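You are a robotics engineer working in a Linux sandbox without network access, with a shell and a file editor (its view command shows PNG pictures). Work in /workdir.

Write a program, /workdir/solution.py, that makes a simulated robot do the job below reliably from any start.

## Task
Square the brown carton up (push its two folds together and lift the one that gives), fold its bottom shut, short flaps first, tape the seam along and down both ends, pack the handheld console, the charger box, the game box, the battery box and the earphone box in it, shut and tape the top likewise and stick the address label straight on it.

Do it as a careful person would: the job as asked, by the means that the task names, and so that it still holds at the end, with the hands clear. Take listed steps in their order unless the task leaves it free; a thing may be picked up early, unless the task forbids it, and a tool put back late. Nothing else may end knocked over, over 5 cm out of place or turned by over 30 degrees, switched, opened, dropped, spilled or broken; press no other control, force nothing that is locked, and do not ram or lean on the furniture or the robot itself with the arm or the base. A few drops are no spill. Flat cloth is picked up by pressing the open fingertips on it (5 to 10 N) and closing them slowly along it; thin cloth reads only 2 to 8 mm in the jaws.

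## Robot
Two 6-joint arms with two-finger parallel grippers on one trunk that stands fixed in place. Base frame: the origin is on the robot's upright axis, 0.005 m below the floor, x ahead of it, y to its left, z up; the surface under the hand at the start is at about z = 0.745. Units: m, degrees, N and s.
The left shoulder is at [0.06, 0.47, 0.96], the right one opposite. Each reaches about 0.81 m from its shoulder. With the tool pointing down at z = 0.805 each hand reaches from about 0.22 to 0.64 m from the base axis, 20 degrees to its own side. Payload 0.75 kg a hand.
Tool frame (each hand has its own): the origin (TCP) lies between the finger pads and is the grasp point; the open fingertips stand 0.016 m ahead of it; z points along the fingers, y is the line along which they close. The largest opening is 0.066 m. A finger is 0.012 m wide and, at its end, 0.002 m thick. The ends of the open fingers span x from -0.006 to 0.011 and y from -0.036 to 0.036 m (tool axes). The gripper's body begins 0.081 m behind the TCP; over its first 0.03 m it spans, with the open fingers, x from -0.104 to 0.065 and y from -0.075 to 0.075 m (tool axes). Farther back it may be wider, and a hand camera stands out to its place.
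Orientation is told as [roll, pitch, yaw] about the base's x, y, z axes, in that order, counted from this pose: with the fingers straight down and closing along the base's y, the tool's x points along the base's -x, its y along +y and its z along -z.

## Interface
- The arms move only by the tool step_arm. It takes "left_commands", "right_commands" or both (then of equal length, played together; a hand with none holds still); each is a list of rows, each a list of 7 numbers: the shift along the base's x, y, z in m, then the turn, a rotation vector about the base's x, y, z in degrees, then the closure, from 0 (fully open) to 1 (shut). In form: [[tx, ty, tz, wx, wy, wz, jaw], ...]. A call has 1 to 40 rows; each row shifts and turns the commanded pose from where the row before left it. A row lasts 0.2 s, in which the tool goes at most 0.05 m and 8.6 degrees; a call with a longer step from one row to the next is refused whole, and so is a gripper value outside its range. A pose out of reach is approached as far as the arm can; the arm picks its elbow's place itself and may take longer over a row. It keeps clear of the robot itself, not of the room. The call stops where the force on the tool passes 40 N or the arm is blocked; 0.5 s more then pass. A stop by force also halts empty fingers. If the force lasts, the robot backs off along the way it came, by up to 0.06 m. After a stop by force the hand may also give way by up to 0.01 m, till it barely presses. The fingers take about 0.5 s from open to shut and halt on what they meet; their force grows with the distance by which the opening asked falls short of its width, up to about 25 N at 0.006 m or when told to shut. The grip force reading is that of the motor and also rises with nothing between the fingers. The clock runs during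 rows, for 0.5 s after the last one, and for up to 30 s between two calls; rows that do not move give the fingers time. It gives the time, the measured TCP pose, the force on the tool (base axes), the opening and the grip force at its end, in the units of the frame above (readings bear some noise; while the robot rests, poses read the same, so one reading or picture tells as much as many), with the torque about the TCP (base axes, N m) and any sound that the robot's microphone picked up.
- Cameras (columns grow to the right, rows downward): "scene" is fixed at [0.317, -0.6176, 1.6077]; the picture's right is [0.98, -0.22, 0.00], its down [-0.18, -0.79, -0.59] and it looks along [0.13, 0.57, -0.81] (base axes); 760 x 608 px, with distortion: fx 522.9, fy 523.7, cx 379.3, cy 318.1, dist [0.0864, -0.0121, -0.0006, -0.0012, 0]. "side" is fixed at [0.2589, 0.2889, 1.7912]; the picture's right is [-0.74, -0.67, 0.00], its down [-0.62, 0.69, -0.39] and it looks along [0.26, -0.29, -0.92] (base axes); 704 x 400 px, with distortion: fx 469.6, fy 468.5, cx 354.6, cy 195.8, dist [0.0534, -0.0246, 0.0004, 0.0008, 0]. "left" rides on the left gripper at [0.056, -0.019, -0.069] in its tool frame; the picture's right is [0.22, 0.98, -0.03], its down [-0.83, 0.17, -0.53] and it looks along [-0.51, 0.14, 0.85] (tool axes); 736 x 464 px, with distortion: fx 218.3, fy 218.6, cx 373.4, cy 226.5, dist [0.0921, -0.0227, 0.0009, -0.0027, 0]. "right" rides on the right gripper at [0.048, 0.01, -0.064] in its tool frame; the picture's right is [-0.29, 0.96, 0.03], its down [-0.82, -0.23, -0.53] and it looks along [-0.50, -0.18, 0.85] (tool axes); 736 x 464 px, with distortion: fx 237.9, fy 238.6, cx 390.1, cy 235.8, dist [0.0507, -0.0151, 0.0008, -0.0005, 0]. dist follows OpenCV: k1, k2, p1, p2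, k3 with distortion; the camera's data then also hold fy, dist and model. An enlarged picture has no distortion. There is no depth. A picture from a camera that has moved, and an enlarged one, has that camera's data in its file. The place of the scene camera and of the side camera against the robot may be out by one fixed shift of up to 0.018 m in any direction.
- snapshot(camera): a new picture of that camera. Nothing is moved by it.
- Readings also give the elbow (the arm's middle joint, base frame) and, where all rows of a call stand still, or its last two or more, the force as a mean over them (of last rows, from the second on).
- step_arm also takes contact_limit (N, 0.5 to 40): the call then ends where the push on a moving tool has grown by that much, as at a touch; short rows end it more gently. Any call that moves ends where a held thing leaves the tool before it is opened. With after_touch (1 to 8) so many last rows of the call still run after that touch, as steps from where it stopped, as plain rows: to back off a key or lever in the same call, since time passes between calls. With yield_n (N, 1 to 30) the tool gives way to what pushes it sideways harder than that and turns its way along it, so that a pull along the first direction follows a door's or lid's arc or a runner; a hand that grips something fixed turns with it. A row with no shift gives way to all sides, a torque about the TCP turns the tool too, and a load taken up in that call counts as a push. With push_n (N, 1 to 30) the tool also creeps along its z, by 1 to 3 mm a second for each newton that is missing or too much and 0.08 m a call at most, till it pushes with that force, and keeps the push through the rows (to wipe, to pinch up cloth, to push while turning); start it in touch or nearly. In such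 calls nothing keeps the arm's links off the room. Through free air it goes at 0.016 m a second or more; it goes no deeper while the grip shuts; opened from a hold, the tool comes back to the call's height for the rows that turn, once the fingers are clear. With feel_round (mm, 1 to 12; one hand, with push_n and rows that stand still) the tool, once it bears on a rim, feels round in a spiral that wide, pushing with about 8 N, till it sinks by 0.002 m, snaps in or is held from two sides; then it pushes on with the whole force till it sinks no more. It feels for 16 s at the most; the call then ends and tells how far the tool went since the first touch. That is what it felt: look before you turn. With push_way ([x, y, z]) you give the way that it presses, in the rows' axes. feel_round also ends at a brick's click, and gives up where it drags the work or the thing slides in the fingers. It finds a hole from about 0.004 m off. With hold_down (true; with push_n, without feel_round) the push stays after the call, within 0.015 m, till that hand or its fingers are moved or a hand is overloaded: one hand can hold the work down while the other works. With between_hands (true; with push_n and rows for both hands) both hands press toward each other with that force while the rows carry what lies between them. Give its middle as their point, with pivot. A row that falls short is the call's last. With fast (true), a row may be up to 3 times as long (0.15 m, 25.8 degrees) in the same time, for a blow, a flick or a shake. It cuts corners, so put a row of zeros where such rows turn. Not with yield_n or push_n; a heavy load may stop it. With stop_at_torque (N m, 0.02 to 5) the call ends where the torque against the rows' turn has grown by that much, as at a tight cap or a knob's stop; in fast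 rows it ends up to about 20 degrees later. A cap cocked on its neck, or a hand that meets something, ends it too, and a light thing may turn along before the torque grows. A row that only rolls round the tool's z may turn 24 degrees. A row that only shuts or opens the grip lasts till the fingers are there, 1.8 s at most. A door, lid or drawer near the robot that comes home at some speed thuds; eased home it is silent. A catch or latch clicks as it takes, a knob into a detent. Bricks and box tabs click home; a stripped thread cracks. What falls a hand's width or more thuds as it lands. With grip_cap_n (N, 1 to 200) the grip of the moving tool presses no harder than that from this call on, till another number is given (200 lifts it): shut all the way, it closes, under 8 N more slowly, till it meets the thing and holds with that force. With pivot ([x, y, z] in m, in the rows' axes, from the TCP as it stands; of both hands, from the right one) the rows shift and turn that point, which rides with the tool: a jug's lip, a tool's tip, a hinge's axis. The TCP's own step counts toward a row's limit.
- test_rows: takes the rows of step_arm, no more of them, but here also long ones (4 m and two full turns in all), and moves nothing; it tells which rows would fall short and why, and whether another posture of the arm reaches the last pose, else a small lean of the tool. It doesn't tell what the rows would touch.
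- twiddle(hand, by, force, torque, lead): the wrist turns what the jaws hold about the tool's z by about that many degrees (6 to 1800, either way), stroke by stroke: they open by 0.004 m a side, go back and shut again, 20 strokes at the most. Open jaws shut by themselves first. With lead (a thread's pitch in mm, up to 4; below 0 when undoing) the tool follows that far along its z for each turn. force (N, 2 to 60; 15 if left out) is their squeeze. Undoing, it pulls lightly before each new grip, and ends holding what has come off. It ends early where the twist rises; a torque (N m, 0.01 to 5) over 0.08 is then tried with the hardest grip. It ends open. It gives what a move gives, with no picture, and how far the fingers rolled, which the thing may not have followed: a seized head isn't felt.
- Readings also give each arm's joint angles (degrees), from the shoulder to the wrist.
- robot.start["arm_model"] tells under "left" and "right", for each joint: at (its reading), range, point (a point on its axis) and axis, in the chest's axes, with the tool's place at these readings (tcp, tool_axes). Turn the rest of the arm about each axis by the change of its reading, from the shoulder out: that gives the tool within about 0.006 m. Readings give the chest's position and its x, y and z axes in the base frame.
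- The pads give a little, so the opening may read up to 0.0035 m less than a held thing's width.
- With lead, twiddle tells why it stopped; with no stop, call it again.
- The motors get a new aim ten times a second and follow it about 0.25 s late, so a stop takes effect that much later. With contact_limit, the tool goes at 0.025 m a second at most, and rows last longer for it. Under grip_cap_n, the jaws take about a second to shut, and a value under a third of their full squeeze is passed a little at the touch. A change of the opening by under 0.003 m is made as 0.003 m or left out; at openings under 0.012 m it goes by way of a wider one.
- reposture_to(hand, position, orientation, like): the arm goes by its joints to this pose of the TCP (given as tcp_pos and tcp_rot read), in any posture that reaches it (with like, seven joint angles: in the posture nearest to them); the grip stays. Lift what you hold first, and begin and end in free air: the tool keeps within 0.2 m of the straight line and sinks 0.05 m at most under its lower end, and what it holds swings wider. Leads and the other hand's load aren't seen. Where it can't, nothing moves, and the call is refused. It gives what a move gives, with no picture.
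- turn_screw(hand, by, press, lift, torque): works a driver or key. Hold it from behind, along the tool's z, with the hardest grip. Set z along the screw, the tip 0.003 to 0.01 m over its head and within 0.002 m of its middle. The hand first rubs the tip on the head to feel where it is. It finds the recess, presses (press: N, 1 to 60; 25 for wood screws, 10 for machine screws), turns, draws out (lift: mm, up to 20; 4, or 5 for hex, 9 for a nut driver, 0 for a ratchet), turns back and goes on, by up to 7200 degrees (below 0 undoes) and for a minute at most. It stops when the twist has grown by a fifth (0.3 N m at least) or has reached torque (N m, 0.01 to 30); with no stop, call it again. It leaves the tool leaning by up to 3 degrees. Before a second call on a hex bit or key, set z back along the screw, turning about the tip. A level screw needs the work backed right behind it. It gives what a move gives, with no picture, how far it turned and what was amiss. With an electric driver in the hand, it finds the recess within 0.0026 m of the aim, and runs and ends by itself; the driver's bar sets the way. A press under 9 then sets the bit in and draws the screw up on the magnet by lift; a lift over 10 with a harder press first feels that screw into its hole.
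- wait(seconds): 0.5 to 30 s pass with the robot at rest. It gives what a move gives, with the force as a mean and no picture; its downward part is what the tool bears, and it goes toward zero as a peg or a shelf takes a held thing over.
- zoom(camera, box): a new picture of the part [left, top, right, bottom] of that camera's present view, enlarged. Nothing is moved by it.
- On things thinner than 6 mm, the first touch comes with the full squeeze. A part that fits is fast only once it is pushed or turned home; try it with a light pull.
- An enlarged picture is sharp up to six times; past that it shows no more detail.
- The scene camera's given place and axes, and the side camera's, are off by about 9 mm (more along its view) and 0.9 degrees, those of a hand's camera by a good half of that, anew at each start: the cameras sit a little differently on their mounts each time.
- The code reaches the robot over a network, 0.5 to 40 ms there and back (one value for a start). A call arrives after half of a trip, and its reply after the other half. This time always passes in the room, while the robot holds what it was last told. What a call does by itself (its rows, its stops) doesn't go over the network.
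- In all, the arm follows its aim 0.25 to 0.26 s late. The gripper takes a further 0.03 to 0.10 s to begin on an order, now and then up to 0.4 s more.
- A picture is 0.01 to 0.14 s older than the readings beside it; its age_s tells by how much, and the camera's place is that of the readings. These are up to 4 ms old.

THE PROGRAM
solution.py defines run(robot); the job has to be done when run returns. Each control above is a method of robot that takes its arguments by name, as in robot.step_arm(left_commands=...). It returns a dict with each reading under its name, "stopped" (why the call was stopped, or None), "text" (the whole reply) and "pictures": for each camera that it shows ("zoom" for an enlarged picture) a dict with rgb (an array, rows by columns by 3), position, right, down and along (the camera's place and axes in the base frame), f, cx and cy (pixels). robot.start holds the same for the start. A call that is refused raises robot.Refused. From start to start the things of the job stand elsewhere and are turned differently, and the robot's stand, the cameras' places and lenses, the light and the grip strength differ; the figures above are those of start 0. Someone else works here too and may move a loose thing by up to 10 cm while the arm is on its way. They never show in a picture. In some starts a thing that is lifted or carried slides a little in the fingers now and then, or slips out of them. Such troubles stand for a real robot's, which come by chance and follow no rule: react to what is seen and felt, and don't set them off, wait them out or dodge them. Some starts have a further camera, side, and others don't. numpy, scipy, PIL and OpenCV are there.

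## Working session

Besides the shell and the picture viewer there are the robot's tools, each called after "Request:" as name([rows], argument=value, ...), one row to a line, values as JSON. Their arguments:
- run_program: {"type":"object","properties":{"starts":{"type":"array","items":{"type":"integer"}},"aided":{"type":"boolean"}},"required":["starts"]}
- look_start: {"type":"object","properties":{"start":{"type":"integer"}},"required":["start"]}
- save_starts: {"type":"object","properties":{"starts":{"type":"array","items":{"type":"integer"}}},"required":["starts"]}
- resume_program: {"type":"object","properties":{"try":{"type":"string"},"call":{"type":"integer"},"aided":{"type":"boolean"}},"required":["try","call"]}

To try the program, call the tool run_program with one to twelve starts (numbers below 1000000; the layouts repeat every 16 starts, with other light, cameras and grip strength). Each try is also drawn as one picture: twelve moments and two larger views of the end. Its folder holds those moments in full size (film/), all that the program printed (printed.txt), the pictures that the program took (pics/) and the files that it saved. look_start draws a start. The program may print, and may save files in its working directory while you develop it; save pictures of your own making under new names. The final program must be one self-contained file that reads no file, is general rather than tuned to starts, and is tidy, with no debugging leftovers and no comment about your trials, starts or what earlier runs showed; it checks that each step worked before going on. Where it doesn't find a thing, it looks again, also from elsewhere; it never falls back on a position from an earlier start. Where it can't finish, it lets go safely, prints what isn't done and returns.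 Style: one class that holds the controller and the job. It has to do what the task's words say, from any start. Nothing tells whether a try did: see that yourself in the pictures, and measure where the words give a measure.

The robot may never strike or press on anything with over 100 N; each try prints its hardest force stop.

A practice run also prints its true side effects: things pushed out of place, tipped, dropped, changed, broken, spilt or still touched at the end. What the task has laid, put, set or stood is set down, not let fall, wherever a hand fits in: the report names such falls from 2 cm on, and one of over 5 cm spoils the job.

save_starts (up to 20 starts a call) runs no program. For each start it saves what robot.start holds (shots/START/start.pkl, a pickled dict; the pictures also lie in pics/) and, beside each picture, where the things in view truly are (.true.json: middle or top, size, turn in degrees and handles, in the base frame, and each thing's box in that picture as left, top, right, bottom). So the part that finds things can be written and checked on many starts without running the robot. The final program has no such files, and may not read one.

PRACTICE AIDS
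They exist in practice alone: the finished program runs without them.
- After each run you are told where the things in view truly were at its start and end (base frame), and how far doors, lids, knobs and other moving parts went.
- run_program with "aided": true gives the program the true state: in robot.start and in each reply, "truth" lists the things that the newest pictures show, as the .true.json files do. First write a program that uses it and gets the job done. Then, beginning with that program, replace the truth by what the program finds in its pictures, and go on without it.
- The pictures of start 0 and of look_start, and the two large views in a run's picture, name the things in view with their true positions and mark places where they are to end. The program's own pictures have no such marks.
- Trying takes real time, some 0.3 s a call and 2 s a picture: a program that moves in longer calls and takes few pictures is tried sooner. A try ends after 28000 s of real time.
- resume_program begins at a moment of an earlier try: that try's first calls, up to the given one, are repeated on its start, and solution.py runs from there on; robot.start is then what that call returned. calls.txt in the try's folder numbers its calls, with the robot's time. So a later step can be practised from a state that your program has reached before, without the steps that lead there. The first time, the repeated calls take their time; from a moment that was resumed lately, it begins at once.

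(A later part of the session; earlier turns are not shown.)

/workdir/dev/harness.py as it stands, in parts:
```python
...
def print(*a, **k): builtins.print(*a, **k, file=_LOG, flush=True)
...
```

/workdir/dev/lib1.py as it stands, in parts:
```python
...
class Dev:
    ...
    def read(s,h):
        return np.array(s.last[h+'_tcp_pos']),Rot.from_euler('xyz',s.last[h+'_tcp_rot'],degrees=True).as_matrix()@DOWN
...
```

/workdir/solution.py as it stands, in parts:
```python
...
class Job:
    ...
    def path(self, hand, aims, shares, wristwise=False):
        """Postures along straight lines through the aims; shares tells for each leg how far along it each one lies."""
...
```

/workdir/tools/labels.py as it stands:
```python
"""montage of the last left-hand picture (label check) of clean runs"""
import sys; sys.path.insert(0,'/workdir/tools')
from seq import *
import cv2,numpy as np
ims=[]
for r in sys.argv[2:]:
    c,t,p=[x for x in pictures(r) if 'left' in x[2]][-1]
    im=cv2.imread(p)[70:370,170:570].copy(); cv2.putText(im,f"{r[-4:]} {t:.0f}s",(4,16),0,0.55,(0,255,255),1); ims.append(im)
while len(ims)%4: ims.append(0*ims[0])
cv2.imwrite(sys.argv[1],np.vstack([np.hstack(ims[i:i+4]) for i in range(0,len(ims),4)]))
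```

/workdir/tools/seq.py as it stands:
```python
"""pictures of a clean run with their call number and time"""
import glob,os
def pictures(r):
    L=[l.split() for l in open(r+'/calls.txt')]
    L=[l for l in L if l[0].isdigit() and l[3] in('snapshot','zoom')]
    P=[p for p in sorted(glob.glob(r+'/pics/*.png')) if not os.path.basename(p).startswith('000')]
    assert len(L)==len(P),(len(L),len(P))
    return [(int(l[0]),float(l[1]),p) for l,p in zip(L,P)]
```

```bash
cd /workdir && grep -n "    def " solution.py | sed -n 1,120p | cut -c1-90 | paste - - | column -t -s$'\t' | cut -c1-190
```

```text
bash: column: command not found
```

```bash
cd /workdir && python3 tools/labels.py tmp/v3.png runs/153_* && echo ok
```

```text
ok
```

```bash
cd /workdir && grep -n "    def " solution.py | sed -E 's/ +def //; s/\(.*//' | tr '\n' ' '
```

```text
298:scores 474:__init__ 498:call 507:reading 512:joints 515:pose 518:width 521:force 528:lead 536:take_over 543:trim 548:play 574:path 594:move 609:fly 616:together 620:shifted 624:grip 627:clasp 635:release 639:withdraw 655:shoot 667:view 680:adjust 728:vantage 735:survey 751:watch_fingers 764:eye_view 767:look 771:looks 779:find 792:see_sleeve 796:see_carton 803:see_flaps 807:free_edges 818:see_rest 834:see_tape 845:see_gun 849:see_label 853:fit_item 858:see_closely 866:see_overhang 874:in_carton 877:item_fits 889:see_items 910:see_packing 917:find_things 936:achieve 949:pressing 956:on_table 960:roomiest 962:room 977:make_room 979:pressing 993:open_sleeve 995:beside 1015:at_folds 1023:raise_sleeve 1034:centre_sleeve 1036:slide 1040:there 1045:square_sleeve 1051:at_wall 1064:stand_up 1070:carried 1086:fold_short_flaps 1092:spread 1097:pointed 1111:clamp 1115:against 1122:slide_to 1131:bring_to 1132:there 1137:aslant 1146:fold_long_flaps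 1153:spread 1178:at_gun 1184:take_gun 1194:shift_gun 1201:bring_gun_to 1203:there 1209:see_gun_in_hand 1218:rolling 1229:upending 1237:tape 1254:return_gun 1270:roll_tape 1298:leave_gun 1306:lay_down 1308:rolled 1321:splay_long_flaps 1325:pulling 1339:grasp_height 1343:gap_to_others 1346:gap_to_wall 1350:room_for 1357:grasp_of 1367:handy_spot 1385:drag 1403:pick 1405:over 1420:stow 1428:over 1444:pack_next 1459:at_label 1464:label_spot 1467:fetch_label 1480:see_label_at 1491:stick_label 1493:see 1517:steps 1519:until 1522:shutting 1545:run 
```

View /workdir/tmp/v3.png

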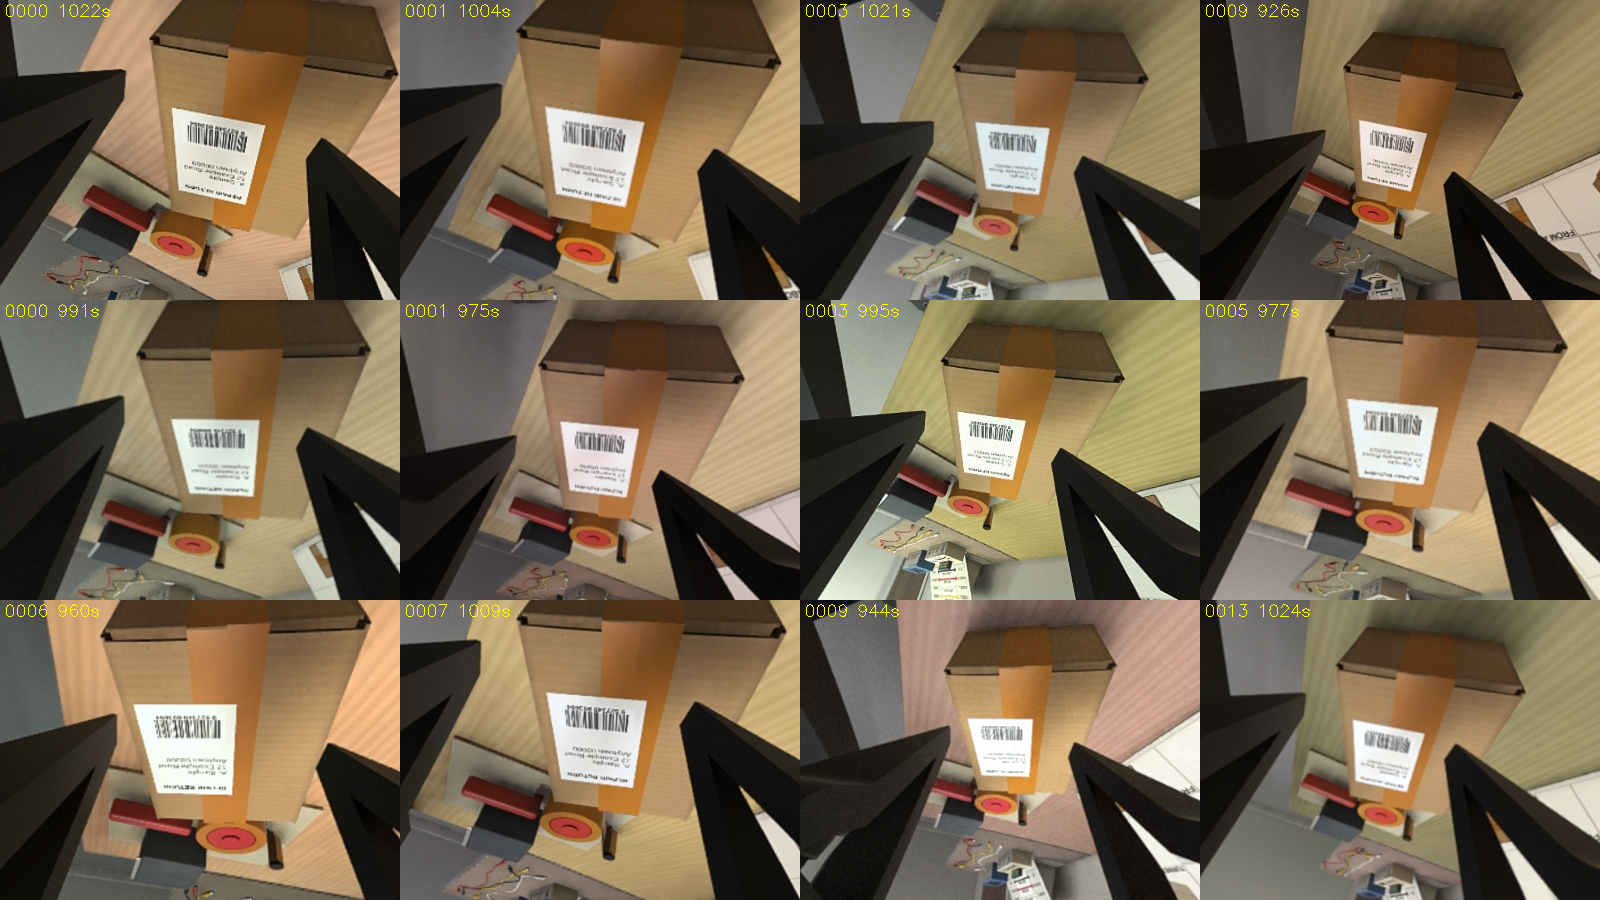

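```bash
cd /workdir && sed -n '498,506p;624,654p;936,948p;1184,1193p;1237,1305p;1385,1458p' solution.py
```

```text
    def call(self, control, **arguments):
        reply = getattr(self.robot, control)(**arguments)
        if "left_tcp_pos" in reply:
            self.now = reply
        for line in reply["text"].splitlines():
            if line.startswith("heard:"):
                self.sounds += line[6:].replace(",", " ").split()
        return reply

    def grip(self, hand, jaw, seconds=0.8):
        self.move(**{hand: [Aim(jaw=jaw)] * round(seconds / 0.2)})

    def clasp(self, hand, what, width, slack, squeeze=200):
        """Shuts the hand on a thing that should be about so wide."""
        self.squeeze = squeeze
        self.grip(hand, 1, 1.2)
        if abs(self.width(hand) - width) > slack:
            raise RuntimeError(f"the {hand} hand has missed {what}")
        self.load[hand] = 1

    def release(self, hand):
        self.load[hand], self.squeeze = 0, 200
        self.grip(hand, max(0.0, 1 - (self.width(hand) + 0.011) / 0.066))

    def withdraw(self):
        """Sets down what each hand holds and lifts it clear of the work, as far as it can get."""
        for hand in HANDS:
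            with suppress(RuntimeError):
                while self.load[hand] and self.width(hand) > 0.001 and self.force(hand)[2] < 6 and self.pose(hand).place[2] > self.table + 0.012:
                    self.move(**{hand: self.shifted(hand, -0.008 * Z)})
            with suppress(RuntimeError):
                self.release(hand)
            for _ in range(4):
                place, inward = self.pose(hand).place, np.interp(self.goal[hand][2], (35, 55), (0.045, 0.01))
                with suppress(RuntimeError):
                    if place[2] < 1:
                        self.fly(**{hand: Aim(place + 0.065 * Z + inward * unit(SHOULDER[hand] + 0.3 * X - place), push=0)}, speed=0.1)

    # ------------------------------------------------------------------ cameras

    def achieve(self, step, see, done, failure, tries=4):
        """Repeats a step till it is seen to have worked."""
        while not done():
            if not tries:
                raise RuntimeError(failure)
            tries -= 1
            try:
                step()
            except RuntimeError as mishap:
                failure = str(mishap)
                self.withdraw()
            see()

    def take_gun(self, tilt):
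        self.fly(right=[self.at_gun(tilt, 0.1, 0.07, 0.45, 9), self.at_gun(tilt, 0.02, 0.07, 0.45, 9)])
        self.see_gun(glance=True)
        self.fly(right=self.at_gun(tilt, 0, 0.07, 0.45, 9), speed=0.1)
        self.move(right=[self.at_gun(tilt, 0, 0, 0.45, 9), self.at_gun(tilt, 0, 0, 0.58, 8), self.at_gun(tilt)], speed=0.06, spin=12)
        self.clasp("right", "the tape gun", 0.0217, 0.003)
        hand, (middle, a, b) = self.pose("right"), self.on_table(self.gun, 0.037)
        self.held = (middle - hand.place) @ hand.axes, hand.axes.T @ np.column_stack([a, b, Z])
        self.load["right"] = GUN_WEIGHT / 2

    def tape(self):
        """Fetches the gun from where the hand clears the robot's bench, tapes the seam and lays the gun back."""
        tilt, home = 28 if self.rim == TALL else 35, self.gun_home
        self.bring_to(self.aslant())
        self.bring_gun_to(np.r_[home[:2] + max(0, 0.435 - home[0]) * level(home[2])[0][:2], min(home[2], 3)])
        self.take_gun(tilt)
        self.move(right=[self.upending(share) for share in np.linspace(0.2, 1, 5)], spin=25)
        self.load["right"] = GUN_WEIGHT
        try:
            self.move(right=self.upending(1, 0.1))
            self.fly(right=self.rolling(0.15, 0.03, -12))
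            self.see_gun_in_hand()
            self.roll_tape()
        finally:
            if self.width("right") > 0.015:
                self.return_gun(tilt)

    def return_gun(self, tilt):
        """Lays the gun back, a little farther from the label feeder: it may have turned in the grip, which brings the fingers lower."""
        self.gun[:3] += 0.005 * level(self.gun[2])[1]
        hand, (middle, e, across) = self.pose("right"), self.on_table(self.carton)
        along = (hand.place + hand.axes @ (self.held[0] + self.held[1] @ ROLLER) - middle) @ e
        clear = self.rolling(along, 0.05, np.interp(along, (-0.15, 0.15), (20, -10)))
        for nearer in (0, 0.04, 0.08):
            with suppress(RuntimeError):
                self.move(right=clear._replace(place=clear.place - nearer * across))
                break
        self.fly(self.shifted("left", 0.07 * Z + 0.03 * Y))
        self.fly(right=[self.rolling(0.15, 0.06, -10), self.upending(1, 0.1), self.upending(1, 0.02)])
        self.load["right"] = GUN_WEIGHT / 2
        self.move(right=[self.upending(share, 0.004) for share in np.linspace(1, 0, 6)], speed=0.06, spin=25)
        self.leave_gun(tilt)

    def roll_tape(self):
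        """Rolls tape up the far end, along the seam and down the near end, while the left hand holds the flaps shut."""
        middle, e, across = self.on_table(self.carton, self.rim + 0.006)
        astride, aside = middle - 0.05 * e, middle - 0.045 * e + 0.057 * across
        self.fly(Aim(astride + 0.08 * Z, facing(e, 35), 0), self.rolling(0.14, -0.01, -45))
        self.move([Aim(astride + 0.02 * Z), Aim(astride, push=-14 * Z)], speed=0.06)
        pace = dict(speed=0.04, spin=20)
        self.move([Aim(), Aim(push=6 * e - 14 * Z)], [self.rolling(0.127, -0.016, -58), self.rolling(0.125, -0.016, -58, -7 * e)], **pace)
        self.move(right=self.rolling(0.125, -0.05, -58, -7 * e), **pace)
        self.move(right=[self.rolling(0.125, -0.05, -45, -6 * e), self.rolling(0.125, 0.004, -45, -6 * e)], **pace)
        self.move(Aim(push=-14 * Z), [self.rolling(0.128, 0.006, -40), self.rolling(0.125, 0.028, -20), self.rolling(0.092, 0.026, 8)], **pace)
        self.move(right=[self.rolling(0.092, 0.016, 10), self.rolling(0.092, 0.016, 10, -8 * Z)], **pace)
        self.move(right=self.rolling(0.112, 0.016, 10, -7 * Z), **pace)
        self.move(right=[self.rolling(0.114, 0.026, 10), self.rolling(0.092, 0.026, 10), self.rolling(0.092, 0.016, 10, -8 * Z)], **pace)
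        self.move(right=self.rolling(0.05, 0.016, 10, -8 * Z), **pace)
        self.move(Aim(astride + 0.03 * Z, push=0), speed=0.05)
        self.fly(Aim(aside + 0.03 * Z, facing(lean(across, -e, 25), -35), 0.4))
        self.move([Aim(aside + 0.003 * Z), Aim(aside, push=-15 * Z)], speed=0.05)
        self.move(right=[self.rolling(-0.06, 0.016, 15, -8 * Z), self.rolling(-0.095, 0.016, 22, -8 * Z)], **pace)
        self.move(right=[self.rolling(-0.12, 0.016, 28, -7 * Z), self.rolling(-0.134, 0.006, 42), self.rolling(-0.135, -0.022, 54)], **pace)
        self.move(Aim(push=-7 * e - 16 * Z), self.rolling(-0.125, -0.024, 56, 7 * e), **pace)
        self.move(right=self.rolling(-0.125, -0.004, 56, 7 * e), **pace)
        self.move(right=[self.rolling(-0.135, -0.004, 54), self.rolling(-0.135, -0.018, 56), self.rolling(-0.125, -0.02, 58, 7 * e)], **pace)
        self.move(right=self.rolling(-0.125, -0.05, 58, 7 * e), **pace)
        self.move(right=[self.rolling(-0.125, -0.052, 45, 6 * e), self.rolling(-0.127, -0.052, 33, 4 * e)], **pace)
        self.move(Aim(push=-14 * Z), self.rolling(-0.15, -0.05, 33), **pace)
        self.carton[4:] = 90

    def leave_gun(self, tilt):
        self.load["right"] = 0
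        self.move(right=self.upending(0), speed=0.03)
        self.grip("right", 0.58)
        self.move(right=[self.at_gun(tilt, 0, 0, 0.5, 9), self.at_gun(tilt, 0, 0.07, 0.5, 9), self.at_gun(tilt, 0.1, 0.07, 0.5, 9)], spin=15)

    # ------------------------------------------------------------------ packing

    def drag(self, name, spot):
        """Slides an item to a spot, and farther each time, with fingertips that lean no more than the room needs.

        They press on it behind its middle, lest it tip; every other time they go down behind it, if there is room."""
        item, size, count = self.items[name], size_of(name, self.items[name]), self.dragged.count(name)
        way = level(heading(spot - item[:3]))[0]
        track = np.linspace(self.on_table(item, item[4])[0], self.on_table(spot, min(item[4], 0.01))[0] + 0.015 * min(count, 4) * way, 5) + size[2] * Z
        strokes = [(track - min(size[1:]) / 3 * way + 0.002 * Z, 8)]
        if count % 2:
            strokes.insert(0, (track - (np.ptp(outline(item, size) @ way[:2]) / 2 + 0.015) * way - 0.011 * Z, 0))
        leanings = [far * level(yaw)[0] for far in (0, 0.2, 0.4, 0.6) for yaw in (0, 45, -45, 90, -90)]
        aims = max(([self.pressing("left", at, force, toward) for at in places] for places, force in strokes for toward in leanings),
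                   key=lambda aims: min(0.01, *[self.room_for(aim.place + 0.0015 * aim.push, aim.axes) for aim in aims[::4]]))
        first, last = (aim._replace(push=0) for aim in aims[::4])
        self.dragged.append(name)
        self.fly(first._replace(place=first.place + 0.06 * Z))
        self.move([first, *aims, last, Aim(last.place + 0.05 * Z)], speed=0.05)

    def pick(self, name):
        """Takes an item up in the left hand."""
        def over(height, jaw=0.0):
            item = self.items[name]
            return Aim(self.on_table(item, item[4] + self.grasp_height(name) + height)[0], turn((item[2] - first) * Z) @ axes, jaw)

        first, axes = self.items[name][2], self.grasp_of(name, self.items[name])[1]
        high = over(0.14).place
        self.fly([Aim(high + 0.04 * unit(SHOULDER["left"] + 0.3 * X - high), axes, 0), over(0.065)])
        self.see_closely(name)
        self.fly(over(0.035), speed=0.08)
        self.move(over(0), speed=0.04)
        if self.pose("left").place[2] > over(0.005).place[2]:
            raise RuntimeError(f"the fingers are not down beside the {name}")
        self.clasp("left", f"the {name}", size_of(name, self.items[name])[1], 0.007, 14)
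        self.move(over(0.065, 1), speed=0.08)

    def stow(self, name):
        """Sets the held item down in its berth. The hand leans to clear the short flap in an end berth, and as far as its reach needs."""
        along, aside, tilt = ITEMS[name][2]
        middle, e, across = self.on_table(self.carton, self.grasp_height(name))
        berth = np.r_[(middle + along * e + aside * across)[:2], self.carton[2] + 90]
        base = outline(berth, size_of(name, self.items[name]) - 0.02)
        floor = 0.004 + max((size_of(other, item)[2] for other, item in self.packed.items() if outside(item, size_of(other, item), base).min() < 0), default=0)

        def over(along, height, tilt, share=1.0):
            place, axes = middle + along * e + (share * aside + overhang) * across + height * Z, tool(lean(-Z, e, tilt), -e)
            reach = place - HAND * axes[:, 2] - SHOULDER["left"]
            return Aim(place, turn(np.degrees(max(0, np.linalg.norm(reach) - 0.585) / HAND) * np.cross(unit(reach), Z)) @ axes)

        beside, overhang = middle - 0.25 * e + 0.21 * Z, 0
        swing = heading(beside - SHOULDER["left"]) - self.goal["left"][0]
        self.fly([Aim(beside, turn(swing * Z) @ self.pose("left").axes), over(-0.03, 0.21, 15, 0)])
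        overhang = self.see_overhang(name)
        way_in = [over(-0.03, 0.21, 15, 0), over(-0.01, 0.15, 0, 0.3), over(0.95 * along, 0.105, tilt, 0.6), over(along, floor + 0.04, tilt)]
        self.move(way_in[1:], speed=0.08)
        self.move(over(along, floor + abs(tilt) / 1600, tilt), speed=0.04)
        self.items[name][[0, 1, 2, 4, 5, 6]] = *berth, floor + 0.002, 0, 0
        self.release("left")
        self.move(way_in[::-1])

    def pack_next(self):
        """Packs the next item if it can be grasped, or slides it to where it can.

        One that lies on another goes first. If the next is hemmed in, an end berth is filled while the hand has room to lean."""
        self.bring_to(ABREAST, 2.2)
        spots, due = {name: self.handy_spot(name) for name in self.items}, next(iter(self.items))
        name = min(spots, key=lambda name: (self.items[name][4] < 0.015, spots[name][1], name != due, not ITEMS[name][2][2]))
        if np.any(spots[name][0] != self.items[name][:3]):
            self.drag(name, spots[name][0])
        else:
            self.pick(name)
            self.stow(name)

    # ------------------------------------------------------------------ label
```

```bash
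cd /workdir && sed -n '548,573p' solution.py; cat tools/seq.py | head -30; python3 - <<'E'
import sys,glob,os; sys.path.insert(0,'tools')
from seq import *
import cv2,numpy as np
rows=[]
for r in ['151_start880007','151_start880012','153_start400000','153_start400001','153_start560005','153_start560009','151_start880015']:
    r='runs/'+r
    P=pictures(r); calls=open(r+'/calls.txt').read().splitlines()
    for i in range(1,len(P)):
        gap=P[i][0]-P[i-1][0]-1
        if P[i][1]>450 and gap in (8,9,10,12,13) and P[i-1][0]-P[i-2][0]==2 and (('15' in r[-2:] and gap==10) or (P[i-3][0]-P[i-4][0]==2 and P[i-4][0]-P[i-5][0]==2 and 'left' in P[i-1][2] and 'left' in P[i-4][2])):
            print(r,gap,[c.split(' ',1)[1].replace(' s step_arm','') for c in calls[P[i-1][0]-1:P[i][0]-1]])
            ims=[cv2.resize(cv2.imread(P[k][2]),(440,277)) for k in (i-3,i-1,i+3,i+5)]
            for im,k in zip(ims,(i-3,i-1,i+3,i+5)): cv2.putText(im,f"{r[-6:]} {P[k][1]:.0f}s",(4,16),0,0.55,(0,255,255),1)
            rows.append(np.hstack(ims))
cv2.imwrite('tmp/v4.png',np.vstack(rows))
E
```

```text
    def play(self, paths):
        """Runs lists of (joint angles, jaw, push), one for each hand that moves, side by side."""
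        for hand, path in paths.items():
            postures = np.array([self.goal[hand]] + [step[0] for step in path])
            if min(map(leeway, postures)) < min(0, leeway(postures[0]) - 1) or np.abs(np.diff(postures, axis=0)).max() > 40:
                raise RuntimeError(f"the {hand} hand cannot get to {forward(hand, postures[-1]).place.round(2)}")
        rows = {hand: [] for hand in paths}
        for i in range(max(map(len, paths.values()))):
            steps = {}
            for hand, path in paths.items():
                q, self.jaw[hand], self.push[hand] = path[min(i, len(path) - 1)]
                self.way[hand] = np.clip(self.way[hand] + (q - self.goal[hand]) / 0.08, -1, 1)
                self.goal[hand] = q
                (old_place, old_axes), (place, axes) = self.command[hand], self.lead(hand, q)
                steps[hand], self.command[hand] = np.r_[place - old_place, turn_of(axes @ old_axes.T)], (place, axes)
            parts = 1 + int(max(max(np.linalg.norm(s[:3]) / 0.0499, np.linalg.norm(s[3:]) / 8.55) for s in steps.values()))
            for hand in paths:
                rows[hand] += [[*(steps[hand] / parts).tolist(), float(self.jaw[hand])]] * parts
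        for i in range(0, max(map(len, rows.values())), 40):
            reply = self.call("step_arm", grip_cap_n=self.squeeze, **{hand + "_commands": rows[hand][i:i + 40] for hand in rows})
            stopped = reply["stopped"] or "".join(line for line in reply["text"].splitlines() if "out of reach" in line)
            if stopped:
                for hand in HANDS if "force" in stopped else paths:
                    self.take_over(hand)
                raise RuntimeError(f"the arms were stopped: {stopped}")

"""pictures of a clean run with their call number and time"""
import glob,os
def pictures(r):
    L=[l.split() for l in open(r+'/calls.txt')]
    L=[l for l in L if l[0].isdigit() and l[3] in('snapshot','zoom')]
    P=[p for p in sorted(glob.glob(r+'/pics/*.png')) if not os.path.basename(p).startswith('000')]
    assert len(L)==len(P),(len(L),len(P))
    return [(int(l[0]),float(l[1]),p) for l,p in zip(L,P)]Traceback (most recent call last):
  File "<stdin>", line 15, in <module>
    return _nx.concatenate(arrs, 0, dtype=dtype, casting=casting)
           ~~~~~~~~~~~~~~~^^^^^^^^^^^^^^^^^^^^^^^^^^^^^^^^^^^^^^^
ValueError: need at least one array to concatenate
```

```bash
cd /workdir && python3 - <<'E'
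import sys,glob,os; sys.path.insert(0,'tools')
from seq import *
import cv2,numpy as np
rows=[]
for r,g in [('151_start880007',12),('151_start880012',12),('153_start400000',8),('153_start400001',13),('153_start560005',9),('153_start560009',9),('151_start880015',10)]:
    r='runs/'+r
    P=pictures(r); calls=open(r+'/calls.txt').read().splitlines()
    i=[i for i in range(1,len(P)) if P[i][0]-P[i-1][0]-1==g and P[i][1]>470][0]
    print(r,g,[c.split()[1] for c in calls[P[i-1][0]-1:P[i][0]-1]])
    cam='right' if g==10 else 'left'
    before=[k for k in range(i) if cam in P[k][2]]; after=[k for k in range(i,len(P)) if cam in P[k][2]]
    ks=[before[-3],before[-1],after[2],after[3 if g==10 else 4]]
    ims=[cv2.resize(cv2.imread(P[k][2]),(440,277)) for k in ks]
    for im,k in zip(ims,ks): cv2.putText(im,f"{r[-6:]} {P[k][1]:.0f}s",(4,16),0,0.55,(0,255,255),1)
    rows.append(np.hstack(ims))
cv2.imwrite('tmp/v4.png',np.vstack(rows))
E
```

```text
runs/151_start880007 12 ['561.7', '562.9', '564.4', '566.8', '568.3', '570.0', '570.9', '572.2', '573.7', '575.2', '576.8', '578.1', '581.8']
runs/151_start880012 12 ['510.1', '511.3', '512.8', '515.6', '517.8', '518.8', '519.5', '521.2', '522.8', '524.3', '525.9', '527.2', '531.2']
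runs/153_start400000 8 ['517.3', '518.6', '520.1', '521.4', '523.2', '524.7', '526.3', '527.6', '530.6']
runs/153_start400001 13 ['584.8', '586.0', '587.5', '590.7', '592.2', '593.1', '593.9', '594.6', '596.0', '597.7', '599.2', '600.8', '602.1', '604.9']
runs/153_start560005 9 ['618.2', '619.4', '620.9', '622.2', '624.0', '625.5', '627.0', '628.5', '629.9', '633.0']
runs/153_start560009 9 ['490.9', '492.2', '494.2', '495.5', '497.2', '498.8', '500.3', '501.8', '503.1', '504.9']
runs/151_start880015 10 ['718.1', '719.8', '722.5', '724.4', '727.6', '728.9', '730.2', '731.7', '733.2', '734.8', '738.7']
```

View /workdir/tmp/v4.png

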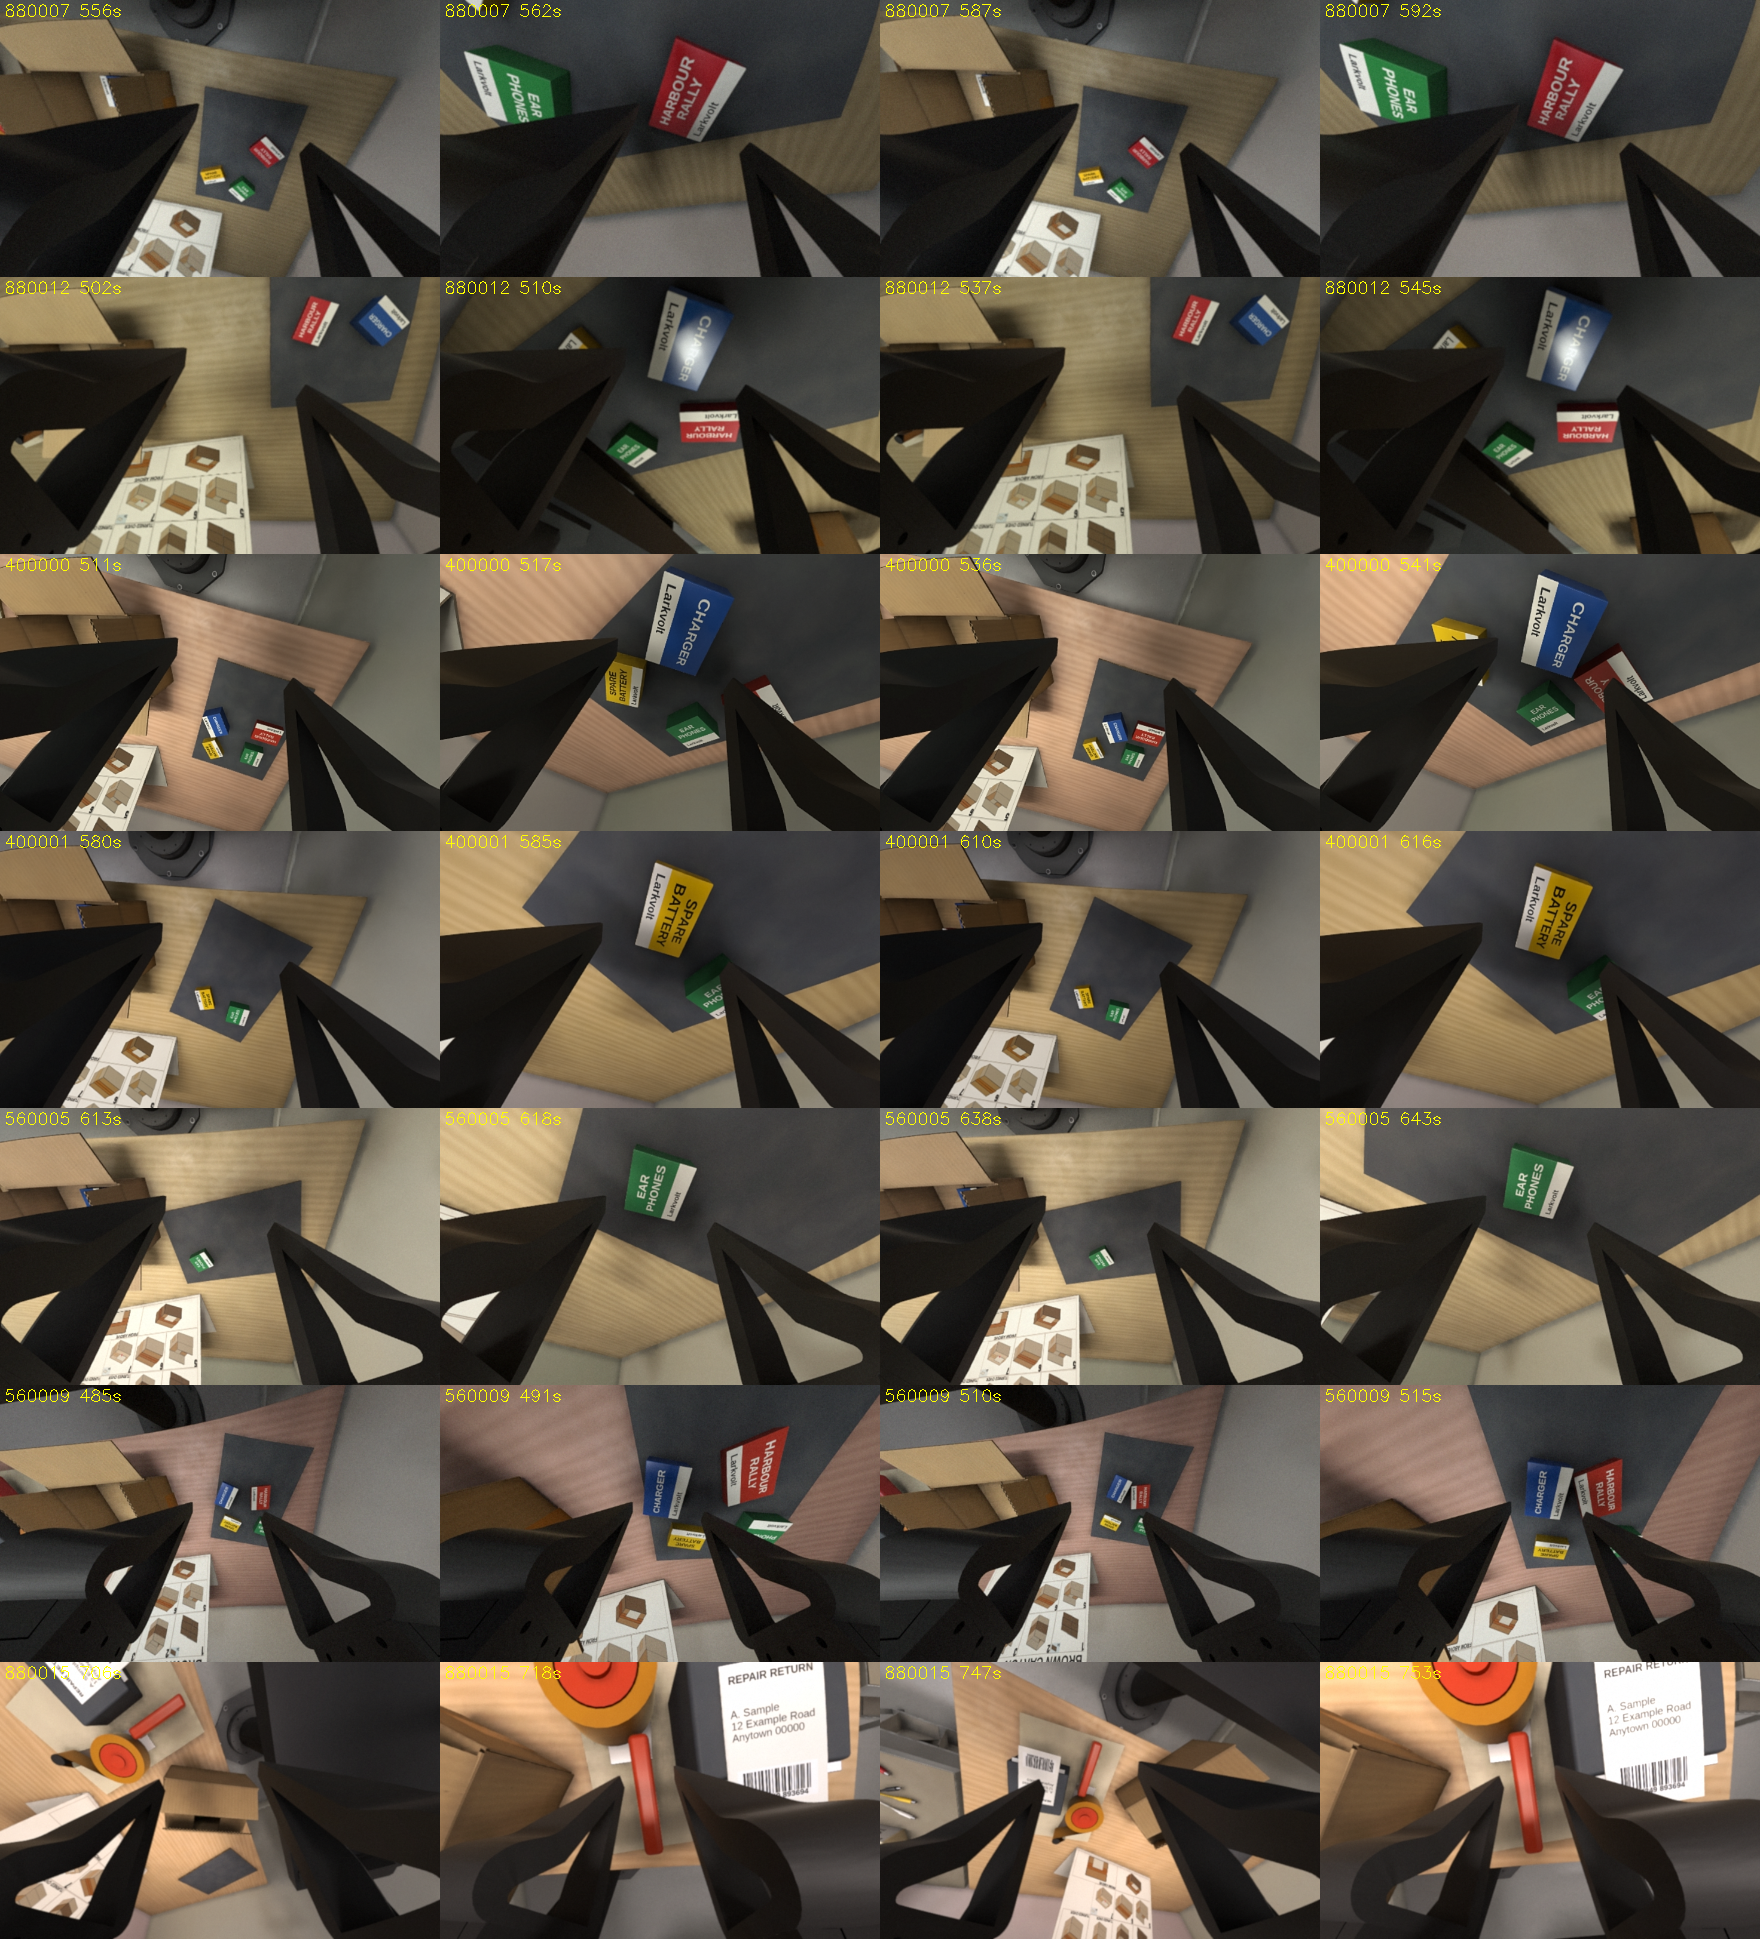

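```bash
cd /workdir && cmp solution.py runs/153_start400009/solution.py && cmp solution.py runs/151_start880002/solution.py && python3 -c "import ast;ast.parse(open('solution.py').read());print('final file = the file of all 24 tries')"
```

```text
final file = the file of all 24 tries
```

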